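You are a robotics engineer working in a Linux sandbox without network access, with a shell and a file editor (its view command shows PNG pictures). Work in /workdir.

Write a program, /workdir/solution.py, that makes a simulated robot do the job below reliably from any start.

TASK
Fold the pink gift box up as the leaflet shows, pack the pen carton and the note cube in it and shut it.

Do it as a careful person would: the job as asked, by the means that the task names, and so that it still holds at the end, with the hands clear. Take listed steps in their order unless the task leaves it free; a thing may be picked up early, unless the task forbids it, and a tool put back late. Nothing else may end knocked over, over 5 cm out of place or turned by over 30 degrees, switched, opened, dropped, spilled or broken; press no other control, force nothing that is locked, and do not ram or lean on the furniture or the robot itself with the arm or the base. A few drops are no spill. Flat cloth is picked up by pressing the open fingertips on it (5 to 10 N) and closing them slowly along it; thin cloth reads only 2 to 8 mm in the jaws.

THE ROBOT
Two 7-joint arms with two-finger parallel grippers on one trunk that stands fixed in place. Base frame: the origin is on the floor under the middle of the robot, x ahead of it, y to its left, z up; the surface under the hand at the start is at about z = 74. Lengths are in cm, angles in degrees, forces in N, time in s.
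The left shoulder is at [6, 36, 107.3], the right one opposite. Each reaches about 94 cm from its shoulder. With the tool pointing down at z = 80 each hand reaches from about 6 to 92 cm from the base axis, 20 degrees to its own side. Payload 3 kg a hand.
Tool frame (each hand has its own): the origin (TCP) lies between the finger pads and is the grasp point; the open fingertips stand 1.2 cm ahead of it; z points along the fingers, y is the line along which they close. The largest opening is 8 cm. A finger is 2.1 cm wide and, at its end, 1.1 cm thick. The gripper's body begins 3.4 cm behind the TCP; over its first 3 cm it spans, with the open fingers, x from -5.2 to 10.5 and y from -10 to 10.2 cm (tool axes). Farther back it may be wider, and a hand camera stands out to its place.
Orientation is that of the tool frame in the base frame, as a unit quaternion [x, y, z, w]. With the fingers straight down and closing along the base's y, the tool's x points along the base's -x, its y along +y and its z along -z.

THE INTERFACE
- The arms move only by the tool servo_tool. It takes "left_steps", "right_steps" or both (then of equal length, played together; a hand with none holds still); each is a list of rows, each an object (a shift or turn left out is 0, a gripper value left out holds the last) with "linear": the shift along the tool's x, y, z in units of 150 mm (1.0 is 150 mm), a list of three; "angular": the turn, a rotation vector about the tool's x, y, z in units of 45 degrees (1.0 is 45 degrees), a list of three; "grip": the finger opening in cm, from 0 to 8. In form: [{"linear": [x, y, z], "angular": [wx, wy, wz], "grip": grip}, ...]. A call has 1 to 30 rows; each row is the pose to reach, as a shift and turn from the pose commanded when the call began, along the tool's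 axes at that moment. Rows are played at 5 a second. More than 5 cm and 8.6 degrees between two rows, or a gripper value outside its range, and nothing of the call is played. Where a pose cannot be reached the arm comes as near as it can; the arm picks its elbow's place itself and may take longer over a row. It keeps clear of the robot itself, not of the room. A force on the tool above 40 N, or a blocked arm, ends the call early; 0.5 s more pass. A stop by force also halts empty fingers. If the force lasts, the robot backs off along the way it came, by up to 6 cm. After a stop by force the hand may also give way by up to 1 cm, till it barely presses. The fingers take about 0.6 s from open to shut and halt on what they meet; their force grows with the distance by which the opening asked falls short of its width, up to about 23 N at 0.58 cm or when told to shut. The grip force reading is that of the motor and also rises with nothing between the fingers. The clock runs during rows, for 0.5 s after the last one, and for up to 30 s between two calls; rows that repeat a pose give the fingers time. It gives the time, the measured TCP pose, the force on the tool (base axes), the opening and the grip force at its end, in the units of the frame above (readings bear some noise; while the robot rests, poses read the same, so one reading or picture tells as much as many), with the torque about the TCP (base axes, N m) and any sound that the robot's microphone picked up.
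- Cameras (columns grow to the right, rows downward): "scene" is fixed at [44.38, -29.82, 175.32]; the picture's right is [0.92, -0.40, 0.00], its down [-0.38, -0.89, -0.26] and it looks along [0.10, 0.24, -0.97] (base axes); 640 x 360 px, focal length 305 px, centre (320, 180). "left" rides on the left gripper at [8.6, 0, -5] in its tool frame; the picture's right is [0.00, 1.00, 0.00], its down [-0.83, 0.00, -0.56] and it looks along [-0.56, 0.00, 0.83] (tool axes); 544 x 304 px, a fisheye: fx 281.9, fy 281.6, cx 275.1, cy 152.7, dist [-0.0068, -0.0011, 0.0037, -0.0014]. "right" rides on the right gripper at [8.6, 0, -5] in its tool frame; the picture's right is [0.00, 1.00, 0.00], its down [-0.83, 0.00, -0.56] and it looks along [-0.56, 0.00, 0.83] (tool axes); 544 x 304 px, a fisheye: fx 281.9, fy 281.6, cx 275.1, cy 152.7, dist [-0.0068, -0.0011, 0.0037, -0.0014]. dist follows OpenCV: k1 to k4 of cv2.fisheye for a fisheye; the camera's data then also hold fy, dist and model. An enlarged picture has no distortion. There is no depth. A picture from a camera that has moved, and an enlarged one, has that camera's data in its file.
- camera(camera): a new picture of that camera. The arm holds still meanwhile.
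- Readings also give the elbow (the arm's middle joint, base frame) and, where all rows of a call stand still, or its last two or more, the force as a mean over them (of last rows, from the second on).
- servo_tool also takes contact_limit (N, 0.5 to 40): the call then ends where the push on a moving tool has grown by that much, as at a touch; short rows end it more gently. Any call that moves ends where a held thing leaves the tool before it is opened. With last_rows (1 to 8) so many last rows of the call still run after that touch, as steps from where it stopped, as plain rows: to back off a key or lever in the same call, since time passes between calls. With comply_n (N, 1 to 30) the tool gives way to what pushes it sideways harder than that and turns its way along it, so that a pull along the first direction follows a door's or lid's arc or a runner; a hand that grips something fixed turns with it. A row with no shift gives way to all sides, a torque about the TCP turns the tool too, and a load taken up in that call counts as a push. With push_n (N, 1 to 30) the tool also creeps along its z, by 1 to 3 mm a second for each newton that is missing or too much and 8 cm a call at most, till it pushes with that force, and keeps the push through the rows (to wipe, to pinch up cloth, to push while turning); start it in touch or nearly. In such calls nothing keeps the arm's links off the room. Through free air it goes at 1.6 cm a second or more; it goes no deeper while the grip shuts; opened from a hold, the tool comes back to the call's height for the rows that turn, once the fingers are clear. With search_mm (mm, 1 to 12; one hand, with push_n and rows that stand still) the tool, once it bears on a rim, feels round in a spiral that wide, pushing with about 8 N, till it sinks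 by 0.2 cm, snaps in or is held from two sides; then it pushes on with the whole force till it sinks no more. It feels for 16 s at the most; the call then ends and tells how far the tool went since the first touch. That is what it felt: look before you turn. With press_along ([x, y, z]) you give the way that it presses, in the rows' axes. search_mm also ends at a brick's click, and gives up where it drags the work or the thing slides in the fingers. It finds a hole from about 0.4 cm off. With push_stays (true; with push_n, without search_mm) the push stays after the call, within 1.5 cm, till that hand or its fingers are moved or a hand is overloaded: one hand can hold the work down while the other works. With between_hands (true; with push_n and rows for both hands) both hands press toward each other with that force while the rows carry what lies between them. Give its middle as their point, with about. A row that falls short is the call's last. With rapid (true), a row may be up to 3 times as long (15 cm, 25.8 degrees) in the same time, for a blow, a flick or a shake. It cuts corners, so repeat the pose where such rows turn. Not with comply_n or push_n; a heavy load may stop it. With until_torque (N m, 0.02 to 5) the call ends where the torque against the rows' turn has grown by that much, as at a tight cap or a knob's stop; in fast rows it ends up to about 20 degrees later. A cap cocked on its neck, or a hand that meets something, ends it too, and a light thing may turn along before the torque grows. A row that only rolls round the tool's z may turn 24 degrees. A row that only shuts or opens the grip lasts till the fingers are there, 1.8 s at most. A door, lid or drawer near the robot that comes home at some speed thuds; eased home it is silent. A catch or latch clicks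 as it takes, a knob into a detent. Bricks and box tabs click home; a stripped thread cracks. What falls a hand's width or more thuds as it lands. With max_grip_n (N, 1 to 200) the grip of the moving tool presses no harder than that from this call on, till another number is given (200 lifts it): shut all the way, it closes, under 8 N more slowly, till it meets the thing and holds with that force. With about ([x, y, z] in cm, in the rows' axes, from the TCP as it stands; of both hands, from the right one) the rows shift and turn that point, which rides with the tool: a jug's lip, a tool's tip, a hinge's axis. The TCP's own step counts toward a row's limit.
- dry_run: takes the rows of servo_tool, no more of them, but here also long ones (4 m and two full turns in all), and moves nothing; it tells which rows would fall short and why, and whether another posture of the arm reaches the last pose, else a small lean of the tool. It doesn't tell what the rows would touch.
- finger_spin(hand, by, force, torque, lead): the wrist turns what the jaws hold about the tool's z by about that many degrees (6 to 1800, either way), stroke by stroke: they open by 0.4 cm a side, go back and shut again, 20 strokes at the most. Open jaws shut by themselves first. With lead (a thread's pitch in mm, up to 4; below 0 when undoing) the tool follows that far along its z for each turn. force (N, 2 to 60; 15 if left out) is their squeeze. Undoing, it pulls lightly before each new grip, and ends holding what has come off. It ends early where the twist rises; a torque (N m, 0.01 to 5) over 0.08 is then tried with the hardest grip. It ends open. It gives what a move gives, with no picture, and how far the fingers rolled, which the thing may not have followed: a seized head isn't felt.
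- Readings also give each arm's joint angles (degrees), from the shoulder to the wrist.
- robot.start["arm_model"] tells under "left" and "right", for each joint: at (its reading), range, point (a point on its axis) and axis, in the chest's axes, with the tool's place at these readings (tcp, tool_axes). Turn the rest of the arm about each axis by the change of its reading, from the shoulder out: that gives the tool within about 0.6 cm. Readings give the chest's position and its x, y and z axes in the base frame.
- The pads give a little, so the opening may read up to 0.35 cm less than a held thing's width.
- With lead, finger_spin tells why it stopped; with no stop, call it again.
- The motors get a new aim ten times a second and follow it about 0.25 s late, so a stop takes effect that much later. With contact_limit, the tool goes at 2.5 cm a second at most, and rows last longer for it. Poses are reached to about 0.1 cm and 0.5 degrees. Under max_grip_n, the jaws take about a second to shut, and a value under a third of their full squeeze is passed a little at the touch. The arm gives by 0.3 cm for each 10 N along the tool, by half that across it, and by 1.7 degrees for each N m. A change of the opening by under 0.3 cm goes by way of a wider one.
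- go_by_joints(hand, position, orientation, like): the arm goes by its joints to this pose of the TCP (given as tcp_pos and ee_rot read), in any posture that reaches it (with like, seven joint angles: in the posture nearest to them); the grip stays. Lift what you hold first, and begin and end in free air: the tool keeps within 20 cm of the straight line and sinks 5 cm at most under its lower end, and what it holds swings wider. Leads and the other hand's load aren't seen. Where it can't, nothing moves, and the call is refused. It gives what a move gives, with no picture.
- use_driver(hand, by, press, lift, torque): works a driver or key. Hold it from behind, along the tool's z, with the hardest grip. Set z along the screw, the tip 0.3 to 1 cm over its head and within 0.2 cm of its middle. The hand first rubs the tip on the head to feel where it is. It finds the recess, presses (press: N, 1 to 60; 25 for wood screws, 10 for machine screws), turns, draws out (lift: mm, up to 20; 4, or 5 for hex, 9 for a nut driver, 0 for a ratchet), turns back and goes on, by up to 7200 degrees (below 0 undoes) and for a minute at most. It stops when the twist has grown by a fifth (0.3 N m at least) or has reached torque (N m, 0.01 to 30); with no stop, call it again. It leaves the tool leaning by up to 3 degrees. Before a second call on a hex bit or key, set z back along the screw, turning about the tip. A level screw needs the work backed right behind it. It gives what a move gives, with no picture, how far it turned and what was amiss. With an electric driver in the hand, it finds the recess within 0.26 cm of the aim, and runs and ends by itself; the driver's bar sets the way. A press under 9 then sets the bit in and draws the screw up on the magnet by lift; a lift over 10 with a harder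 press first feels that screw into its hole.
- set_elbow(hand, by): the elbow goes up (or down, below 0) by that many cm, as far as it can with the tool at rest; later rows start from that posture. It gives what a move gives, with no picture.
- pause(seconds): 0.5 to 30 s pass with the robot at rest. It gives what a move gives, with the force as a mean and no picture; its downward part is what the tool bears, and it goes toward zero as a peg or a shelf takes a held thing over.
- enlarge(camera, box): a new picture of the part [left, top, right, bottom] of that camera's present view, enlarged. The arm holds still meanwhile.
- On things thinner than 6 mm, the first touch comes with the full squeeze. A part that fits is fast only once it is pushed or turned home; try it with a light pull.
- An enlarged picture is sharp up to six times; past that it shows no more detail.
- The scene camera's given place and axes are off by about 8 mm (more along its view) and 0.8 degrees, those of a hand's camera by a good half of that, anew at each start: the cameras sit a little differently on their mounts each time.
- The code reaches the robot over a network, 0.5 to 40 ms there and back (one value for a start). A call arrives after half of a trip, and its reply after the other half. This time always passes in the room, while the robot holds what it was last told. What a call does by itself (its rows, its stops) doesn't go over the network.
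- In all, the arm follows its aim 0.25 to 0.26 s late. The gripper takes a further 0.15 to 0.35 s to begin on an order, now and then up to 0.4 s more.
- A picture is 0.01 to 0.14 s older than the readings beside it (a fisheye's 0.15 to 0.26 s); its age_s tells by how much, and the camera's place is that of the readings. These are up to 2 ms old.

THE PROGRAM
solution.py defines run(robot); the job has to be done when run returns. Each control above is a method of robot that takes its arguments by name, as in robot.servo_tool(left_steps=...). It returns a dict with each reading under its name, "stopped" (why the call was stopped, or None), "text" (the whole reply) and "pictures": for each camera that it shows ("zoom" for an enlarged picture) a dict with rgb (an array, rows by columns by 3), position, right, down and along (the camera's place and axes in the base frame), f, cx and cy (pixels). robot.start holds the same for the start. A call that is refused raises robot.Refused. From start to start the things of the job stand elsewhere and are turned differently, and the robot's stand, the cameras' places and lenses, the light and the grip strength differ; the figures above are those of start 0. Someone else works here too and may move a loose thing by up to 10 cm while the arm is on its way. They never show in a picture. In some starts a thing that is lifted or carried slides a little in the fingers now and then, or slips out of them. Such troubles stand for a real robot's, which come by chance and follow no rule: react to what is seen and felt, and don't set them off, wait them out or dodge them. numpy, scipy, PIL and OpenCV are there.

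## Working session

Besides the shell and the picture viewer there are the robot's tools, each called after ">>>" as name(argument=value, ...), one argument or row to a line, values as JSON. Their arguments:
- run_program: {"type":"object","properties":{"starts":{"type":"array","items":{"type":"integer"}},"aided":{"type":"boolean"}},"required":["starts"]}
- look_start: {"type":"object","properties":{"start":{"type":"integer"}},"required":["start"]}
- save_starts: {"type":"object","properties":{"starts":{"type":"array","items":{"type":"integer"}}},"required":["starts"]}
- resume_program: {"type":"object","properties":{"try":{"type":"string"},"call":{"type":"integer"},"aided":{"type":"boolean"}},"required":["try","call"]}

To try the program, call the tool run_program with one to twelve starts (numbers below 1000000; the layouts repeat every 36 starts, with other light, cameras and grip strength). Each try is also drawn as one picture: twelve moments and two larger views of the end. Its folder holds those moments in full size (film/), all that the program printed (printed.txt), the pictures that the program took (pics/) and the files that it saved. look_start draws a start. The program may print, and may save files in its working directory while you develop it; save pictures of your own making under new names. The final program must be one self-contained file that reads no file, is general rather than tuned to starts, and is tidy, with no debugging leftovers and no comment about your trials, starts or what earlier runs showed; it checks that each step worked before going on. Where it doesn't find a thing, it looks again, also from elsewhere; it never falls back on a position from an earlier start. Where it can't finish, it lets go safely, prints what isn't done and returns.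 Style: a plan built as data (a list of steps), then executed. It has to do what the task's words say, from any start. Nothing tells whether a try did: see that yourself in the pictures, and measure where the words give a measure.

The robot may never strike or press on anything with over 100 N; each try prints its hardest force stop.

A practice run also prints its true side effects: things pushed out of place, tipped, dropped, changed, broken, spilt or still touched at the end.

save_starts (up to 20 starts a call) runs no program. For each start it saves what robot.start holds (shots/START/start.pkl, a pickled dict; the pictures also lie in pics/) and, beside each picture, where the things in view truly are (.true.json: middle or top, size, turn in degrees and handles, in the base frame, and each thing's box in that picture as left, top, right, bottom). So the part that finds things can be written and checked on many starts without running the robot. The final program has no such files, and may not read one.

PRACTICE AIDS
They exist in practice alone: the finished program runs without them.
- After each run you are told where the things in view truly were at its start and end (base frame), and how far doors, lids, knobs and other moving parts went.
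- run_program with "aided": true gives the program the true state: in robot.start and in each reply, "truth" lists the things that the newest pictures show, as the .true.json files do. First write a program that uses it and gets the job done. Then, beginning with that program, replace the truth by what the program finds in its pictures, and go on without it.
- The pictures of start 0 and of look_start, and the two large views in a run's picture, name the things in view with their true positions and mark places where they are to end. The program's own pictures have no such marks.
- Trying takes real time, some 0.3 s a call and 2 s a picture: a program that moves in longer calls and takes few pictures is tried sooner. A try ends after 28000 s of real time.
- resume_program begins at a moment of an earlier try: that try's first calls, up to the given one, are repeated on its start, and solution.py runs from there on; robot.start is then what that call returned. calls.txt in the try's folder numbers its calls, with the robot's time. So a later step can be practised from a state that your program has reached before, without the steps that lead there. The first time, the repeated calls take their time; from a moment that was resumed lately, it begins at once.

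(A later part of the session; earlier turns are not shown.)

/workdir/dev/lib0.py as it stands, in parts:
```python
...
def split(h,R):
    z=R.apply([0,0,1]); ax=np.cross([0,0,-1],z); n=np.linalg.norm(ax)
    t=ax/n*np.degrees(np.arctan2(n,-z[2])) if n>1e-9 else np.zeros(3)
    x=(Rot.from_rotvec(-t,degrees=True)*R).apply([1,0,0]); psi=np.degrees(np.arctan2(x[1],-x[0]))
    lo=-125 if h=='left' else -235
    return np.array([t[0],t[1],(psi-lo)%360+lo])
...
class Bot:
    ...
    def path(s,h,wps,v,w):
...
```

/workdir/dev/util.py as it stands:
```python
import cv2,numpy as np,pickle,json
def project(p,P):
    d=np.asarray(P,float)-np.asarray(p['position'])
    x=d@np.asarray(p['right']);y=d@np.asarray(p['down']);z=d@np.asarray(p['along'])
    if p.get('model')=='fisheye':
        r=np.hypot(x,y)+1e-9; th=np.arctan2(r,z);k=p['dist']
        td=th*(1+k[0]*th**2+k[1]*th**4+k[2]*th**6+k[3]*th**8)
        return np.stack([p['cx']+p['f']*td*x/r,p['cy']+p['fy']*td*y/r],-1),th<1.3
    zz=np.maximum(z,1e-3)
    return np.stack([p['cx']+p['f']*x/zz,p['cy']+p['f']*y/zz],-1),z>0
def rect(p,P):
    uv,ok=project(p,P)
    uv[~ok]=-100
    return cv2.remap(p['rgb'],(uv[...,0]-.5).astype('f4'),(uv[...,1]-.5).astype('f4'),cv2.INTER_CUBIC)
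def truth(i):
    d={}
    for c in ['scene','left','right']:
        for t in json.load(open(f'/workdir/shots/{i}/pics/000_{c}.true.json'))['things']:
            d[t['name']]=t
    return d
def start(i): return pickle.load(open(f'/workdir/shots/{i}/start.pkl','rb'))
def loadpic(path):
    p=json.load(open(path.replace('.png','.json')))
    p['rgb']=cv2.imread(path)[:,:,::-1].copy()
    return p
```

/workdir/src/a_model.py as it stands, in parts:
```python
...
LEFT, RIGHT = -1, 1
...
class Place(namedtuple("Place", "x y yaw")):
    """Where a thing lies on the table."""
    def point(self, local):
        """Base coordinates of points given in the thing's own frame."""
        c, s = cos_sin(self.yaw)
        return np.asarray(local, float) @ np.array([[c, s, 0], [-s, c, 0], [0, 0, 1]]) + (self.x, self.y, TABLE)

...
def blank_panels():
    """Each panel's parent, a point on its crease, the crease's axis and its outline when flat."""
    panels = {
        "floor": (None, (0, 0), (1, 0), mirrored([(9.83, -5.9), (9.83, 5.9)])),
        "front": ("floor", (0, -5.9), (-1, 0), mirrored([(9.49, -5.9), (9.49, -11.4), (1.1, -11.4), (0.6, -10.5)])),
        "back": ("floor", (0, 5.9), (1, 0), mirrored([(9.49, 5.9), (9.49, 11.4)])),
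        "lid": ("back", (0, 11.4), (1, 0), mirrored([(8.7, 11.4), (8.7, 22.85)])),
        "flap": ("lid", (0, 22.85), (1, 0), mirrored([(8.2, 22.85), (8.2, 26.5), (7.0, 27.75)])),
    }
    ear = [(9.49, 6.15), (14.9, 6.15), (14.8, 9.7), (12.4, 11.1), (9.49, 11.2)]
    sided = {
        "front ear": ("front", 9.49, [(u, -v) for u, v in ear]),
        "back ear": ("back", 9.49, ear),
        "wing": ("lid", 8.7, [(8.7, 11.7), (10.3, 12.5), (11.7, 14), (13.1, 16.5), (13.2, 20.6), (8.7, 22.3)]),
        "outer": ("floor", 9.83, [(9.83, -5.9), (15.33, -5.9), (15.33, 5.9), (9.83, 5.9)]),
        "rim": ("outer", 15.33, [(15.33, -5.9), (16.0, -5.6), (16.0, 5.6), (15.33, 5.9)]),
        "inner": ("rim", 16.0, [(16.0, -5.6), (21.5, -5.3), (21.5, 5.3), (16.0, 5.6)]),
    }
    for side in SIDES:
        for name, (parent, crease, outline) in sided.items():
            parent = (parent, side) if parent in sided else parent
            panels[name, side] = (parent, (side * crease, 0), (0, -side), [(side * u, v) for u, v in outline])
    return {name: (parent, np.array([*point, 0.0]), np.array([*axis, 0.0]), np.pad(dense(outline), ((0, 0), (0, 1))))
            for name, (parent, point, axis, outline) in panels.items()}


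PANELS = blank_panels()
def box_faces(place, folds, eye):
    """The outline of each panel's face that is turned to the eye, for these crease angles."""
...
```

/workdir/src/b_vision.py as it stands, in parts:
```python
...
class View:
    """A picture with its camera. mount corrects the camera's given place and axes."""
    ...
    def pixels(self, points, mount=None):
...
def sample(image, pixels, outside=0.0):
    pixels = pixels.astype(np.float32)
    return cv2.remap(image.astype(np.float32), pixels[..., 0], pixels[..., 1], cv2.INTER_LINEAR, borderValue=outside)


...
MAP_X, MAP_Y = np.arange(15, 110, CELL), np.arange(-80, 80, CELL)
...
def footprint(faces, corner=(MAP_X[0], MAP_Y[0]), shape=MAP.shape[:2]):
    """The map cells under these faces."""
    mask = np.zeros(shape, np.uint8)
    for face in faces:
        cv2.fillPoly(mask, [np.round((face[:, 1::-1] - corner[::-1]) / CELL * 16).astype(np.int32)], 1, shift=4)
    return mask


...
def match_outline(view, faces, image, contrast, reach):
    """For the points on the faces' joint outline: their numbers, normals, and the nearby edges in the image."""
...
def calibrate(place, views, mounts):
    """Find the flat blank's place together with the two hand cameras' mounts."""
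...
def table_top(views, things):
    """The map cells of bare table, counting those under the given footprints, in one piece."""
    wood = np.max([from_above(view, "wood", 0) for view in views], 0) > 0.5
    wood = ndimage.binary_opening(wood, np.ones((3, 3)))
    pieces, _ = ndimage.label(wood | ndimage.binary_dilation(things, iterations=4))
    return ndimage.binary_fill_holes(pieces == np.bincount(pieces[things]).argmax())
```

```bash
cd /workdir; ls runs/053_start0/pics | head -20; cat > /tmp/t2.py <<'E'
import sys,glob; sys.path.insert(0,'/workdir/dev')
from util import truth,start,loadpic
exec(open('/workdir/src/a_model.py').read()+open('/workdir/src/b_vision.py').read())
np.set_printoptions(precision=2,suppress=True,linewidth=200)
out=[]
for i in range(36):
    t=truth(i)['pink gift box']; s=start(i); V=[View(p,np.zeros(6)) for p in s['pictures'].values()]
    b=Place(*t['centre'][:2],t['yaw']); T=table_top(V,footprint(box_faces(b,{},(0,0,200)))>0)
    c=np.searchsorted(MAP_Y,b.y); out.append((round(float(np.median([MAP_X[T[:,k].argmax()] for k in range(c-50,c+50)]))),i))
print(sorted(out))
acc=[]
ims=[]
for r in sorted(glob.glob('/workdir/runs/053*')):
    i=int(r.split('start')[1]); t=truth(i)['pink gift box']; b=Place(*t['centre'][:2],t['yaw'])
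    M={LEFT:np.zeros(6),RIGHT:np.zeros(6)}
    fs=[f for f in sorted(glob.glob(r+'/pics/*.png')) if 'scene' not in f and '000' not in f][:4]
    V=[View(loadpic(f),M[LEFT if 'left' in f else RIGHT]) for f in fs]
    b,sh=calibrate(b,V,M); print(b,sh)
    us,vs=np.meshgrid(np.arange(-23,23,.05),np.arange(29,-13,-.05)); P=b.point(np.stack([us,vs,us*0+.3],-1))
    for v in V[2:]:
        px=v.pixels(P); im=sample(v.pinkness,px,np.nan); acc+= [im,im[:,::-1]]
    if len(ims)<1: ims=[cv2.imread(f) for f in fs]
A=np.nanmean(acc,0); im=np.uint8(np.clip(np.nan_to_num(A)*450,0,255)); im=cv2.cvtColor(im,cv2.COLOR_GRAY2BGR)
im[abs(A-.25)<.03]=(0,255,0)
for n,(_,_,_,o) in PANELS.items(): cv2.polylines(im,[np.int32(np.c_[(o[:,0]+23)*20,(29-o[:,1])*20].round())],True,(0,0,255),1)
im=im[:,400:]; im=cv2.resize(im,None,fx=1.3,fy=1.3)
L=np.vstack([cv2.resize(x,(488,273)) for x in ims]); cv2.imwrite('/tmp/m.png',np.hstack([im[:1092],L]))
E
python3 /tmp/t2.py 2>&1 | grep -v Warn
```

```text
000_left.json
000_left.png
000_right.json
000_right.png
000_scene.json
000_scene.png
002_left.json
002_left.png
003_right.json
003_right.png
004_scene.json
004_scene.png
006_left.json
006_left.png
007_right.json
007_right.png
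010_left.json
010_left.png
020_left.json
020_left.png
[(28, 30), (29, 35), (30, 16), (32, 8), (34, 9), (34, 14), (34, 25), (35, 28), (36, 10), (36, 23), (36, 27), (37, 6), (37, 22), (38, 18), (38, 21), (38, 24), (39, 11), (39, 32), (40, 2), (40, 5), (40, 7), (40, 13), (40, 15), (40, 26), (40, 29), (40, 34), (42, 19), (44, 1), (44, 3), (44, 4), (44, 12), (44, 17), (44, 33), (48, 0), (48, 20), (48, 31)]
Place(x=np.float64(61.522252146737124), y=np.float64(-3.555021759492908), yaw=np.float64(-118.47574064301834)) 0.9386503067484663
Place(x=np.float64(59.43223645799839), y=np.float64(6.817521255127042), yaw=np.float64(139.78312242807138)) 0.9765545361875637
Place(x=np.float64(67.78992991317966), y=np.float64(17.03408332427), yaw=np.float64(176.56896670478739)) 0.950920245398773
```

View /tmp/m.png

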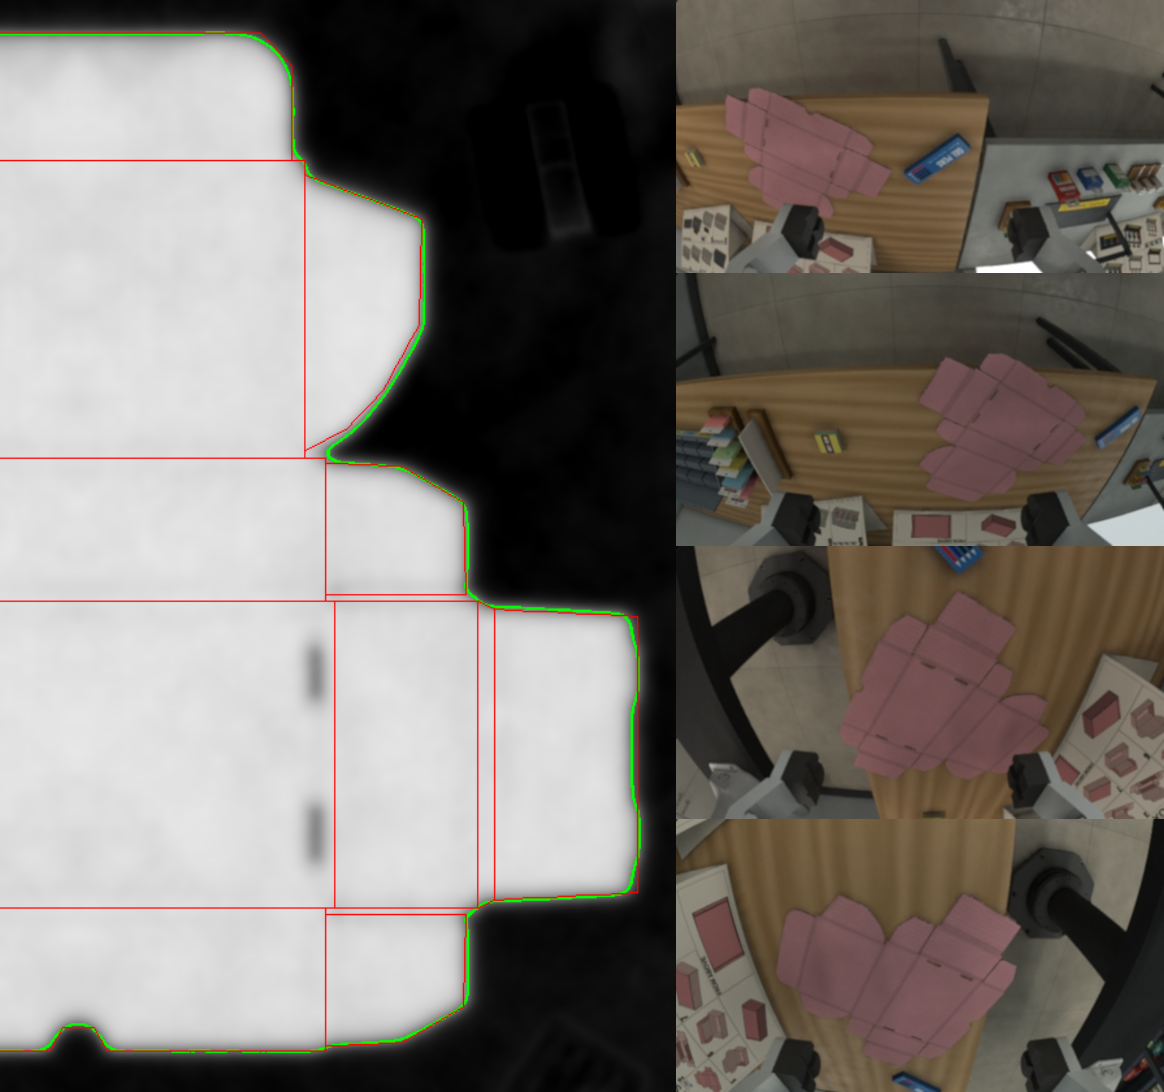

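```bash
cd /workdir; python3 - <<'E'
p='/workdir/src/a_model.py'; s=open(p).read()
s=s.replace("[(8.2, 22.85), (8.2, 26.5), (7.0, 27.75)]","[(8.2, 22.85), (8.2, 26.0), (7.7, 27.2), (6.5, 27.72)]")
s=s.replace("[(8.7, 11.7), (10.3, 12.5), (11.7, 14), (13.1, 16.5), (13.2, 20.6), (8.7, 22.3)]","[(8.7, 11.6), (10.2, 12.3), (11.8, 13.9), (13.25, 16.5), (13.25, 20.6), (8.7, 22.35)]")
s=s.replace("(21.5, -5.3), (21.5, 5.3)","(21.45, -5.3), (21.45, 5.3)")
s=s.replace("(14.9, 6.15), (14.8, 9.7), (12.4, 11.1)","(14.9, 6.15), (14.85, 9.7), (12.4, 11.05)")
open(p,'w').write(s)
E
cat > /tmp/t3.py <<'E'
import sys,glob; sys.path.insert(0,'/workdir/dev')
from util import truth,start,loadpic
exec(open('/workdir/src/a_model.py').read()+open('/workdir/src/b_vision.py').read())
np.set_printoptions(precision=2,suppress=True,linewidth=200)
L=[]
for i in range(36):
    s=start(i)
    for h in ('left','right'):
        p=s['pictures'][h]; R=Rotation.from_quat(s[h+'_ee_rot']).inv()
        L.append([p['f'],p['cx'],p['cy'],*R.apply(np.array(p['position'])-s[h+'_tcp_pos']),*R.apply(p['along']),*s['chest position']])
print(np.percentile(L,[0,50,100],axis=0))
for r in sorted(glob.glob('/workdir/runs/053*')):
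    i=int(r.split('start')[1]); t=truth(i)['pink gift box']; b=Place(*t['centre'][:2],t['yaw'])
    fs=[f for f in sorted(glob.glob(r+'/pics/*.png')) if 'scene' not in f]
    fs=fs[:6]+fs[-2:]
    for k in (.99,1,1.01):
        M={LEFT:np.zeros(6),RIGHT:np.zeros(6)}
        V=[View(loadpic(f),M[LEFT if 'left' in f else RIGHT]) for f in fs]
        for v in V: v.picture['f']*=k; v.picture['fy']*=k
        c,sh=calibrate(b,V,M); res=[]
        for v in V:
            F=box_faces(c,{},v.eye); n,no,e,_=match_outline(v,F,v.pinkness,.18,3); d=((e-v.pixels(np.vstack(F))[n])*no).sum(1); res.append((np.median(d),np.median(abs(d-np.median(d)))))
        print(i,k,np.array(c)-b,round(sh,2),M[LEFT],M[RIGHT],np.array(res).T.ravel())
E
python3 /tmp/t3.py
```

```text
[[281.9  275.1  152.7    8.47  -0.15  -5.07  -0.56  -0.     0.83  -0.02  -0.03 107.28]
 [281.9  275.1  152.7    8.62  -0.01  -5.02  -0.56  -0.     0.83   0.     0.   107.3 ]
 [281.9  275.1  152.7    8.81   0.13  -4.84  -0.56   0.     0.83   0.02   0.02 107.32]]
0 0.99 [-0.06 -0.01 -0.35] 0.93 [ 0.09  0.12  0.82 -0.05  0.35 -0.29] [ 0.31  0.23  1.87  0.47 -0.47  0.47] [ 0.37  0.18  0.33  0.26  0.19  0.32  0.02 -0.15  0.28  0.39  0.51  0.32  0.38  0.27  0.48  0.46]
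0 1 [-0.1  -0.01 -0.39] 0.94 [ 0.14  0.07  0.26 -0.11  0.23 -0.29] [ 0.26  0.16  1.43  0.36 -0.36  0.46] [0.35 0.1  0.24 0.13 0.25 0.24 0.15 0.17 0.31 0.34 0.41 0.3  0.32 0.27 0.47 0.33]
0 1.01 [-0.15 -0.01 -0.4 ] 0.94 [ 0.2   0.02 -0.2  -0.2   0.09 -0.25] [ 0.2   0.07  0.98  0.25 -0.24  0.41] [0.32 0.08 0.1  0.04 0.26 0.17 0.17 0.26 0.53 0.36 0.35 0.27 0.29 0.29 0.47 0.37]
26 0.99 [ 0.07 -0.01 -0.04] 0.95 [-0.27 -0.    0.25  0.59  0.11 -0.02] [ 0.37 -0.44  0.83  0.25 -0.24  0.02] [ 0.04  0.36  0.08  0.42  0.31  0.14  1.06 -0.05  0.33  0.4   0.33  0.37  0.28  0.29  0.75  0.35]
26 1 [ 0.05 -0.01 -0.01] 0.96 [-0.14 -0.08 -0.21  0.47 -0.09 -0.05] [ 0.25 -0.45  0.42  0.2  -0.04 -0.02] [0.08 0.36 0.05 0.29 0.3  0.04 0.55 0.17 0.33 0.31 0.33 0.33 0.24 0.3  0.47 0.37]
26 1.01 [ 0.03 -0.01  0.04] 0.96 [-0.01 -0.12 -0.72  0.41 -0.25 -0.08] [ 0.11 -0.47 -0.    0.14  0.17 -0.05] [ 0.09  0.38  0.01  0.1   0.33 -0.05  0.3   0.34  0.38  0.32  0.31  0.34  0.3   0.35  0.21  0.37]
4 0.99 [ 0.06 -0.   -0.23] 0.93 [-0.36  0.23  0.51  0.15 -0.   -0.16] [ 0.12  0.61  1.09 -0.59  0.13 -0.31] [0.12 0.31 0.19 0.45 0.21 0.17 0.8  0.02 0.31 0.29 0.27 0.29 0.29 0.36 0.6  0.4 ]
4 1 [ 0.02 -0.01 -0.23] 0.94 [-0.22  0.18 -0.05  0.07 -0.17 -0.11] [-0.01  0.57  0.66 -0.66  0.34 -0.33] [0.11 0.27 0.17 0.25 0.33 0.06 0.72 0.18 0.32 0.29 0.28 0.3  0.31 0.33 0.63 0.28]
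4 1.01 [-0.01 -0.02 -0.26] 0.93 [-0.05  0.16 -0.62  0.03 -0.35 -0.06] [-0.16  0.57  0.23 -0.68  0.57 -0.35] [ 0.18  0.17  0.2   0.04  0.36 -0.05  1.5   0.4   0.34  0.31  0.29  0.34  0.39  0.4   0.44  0.36]
```

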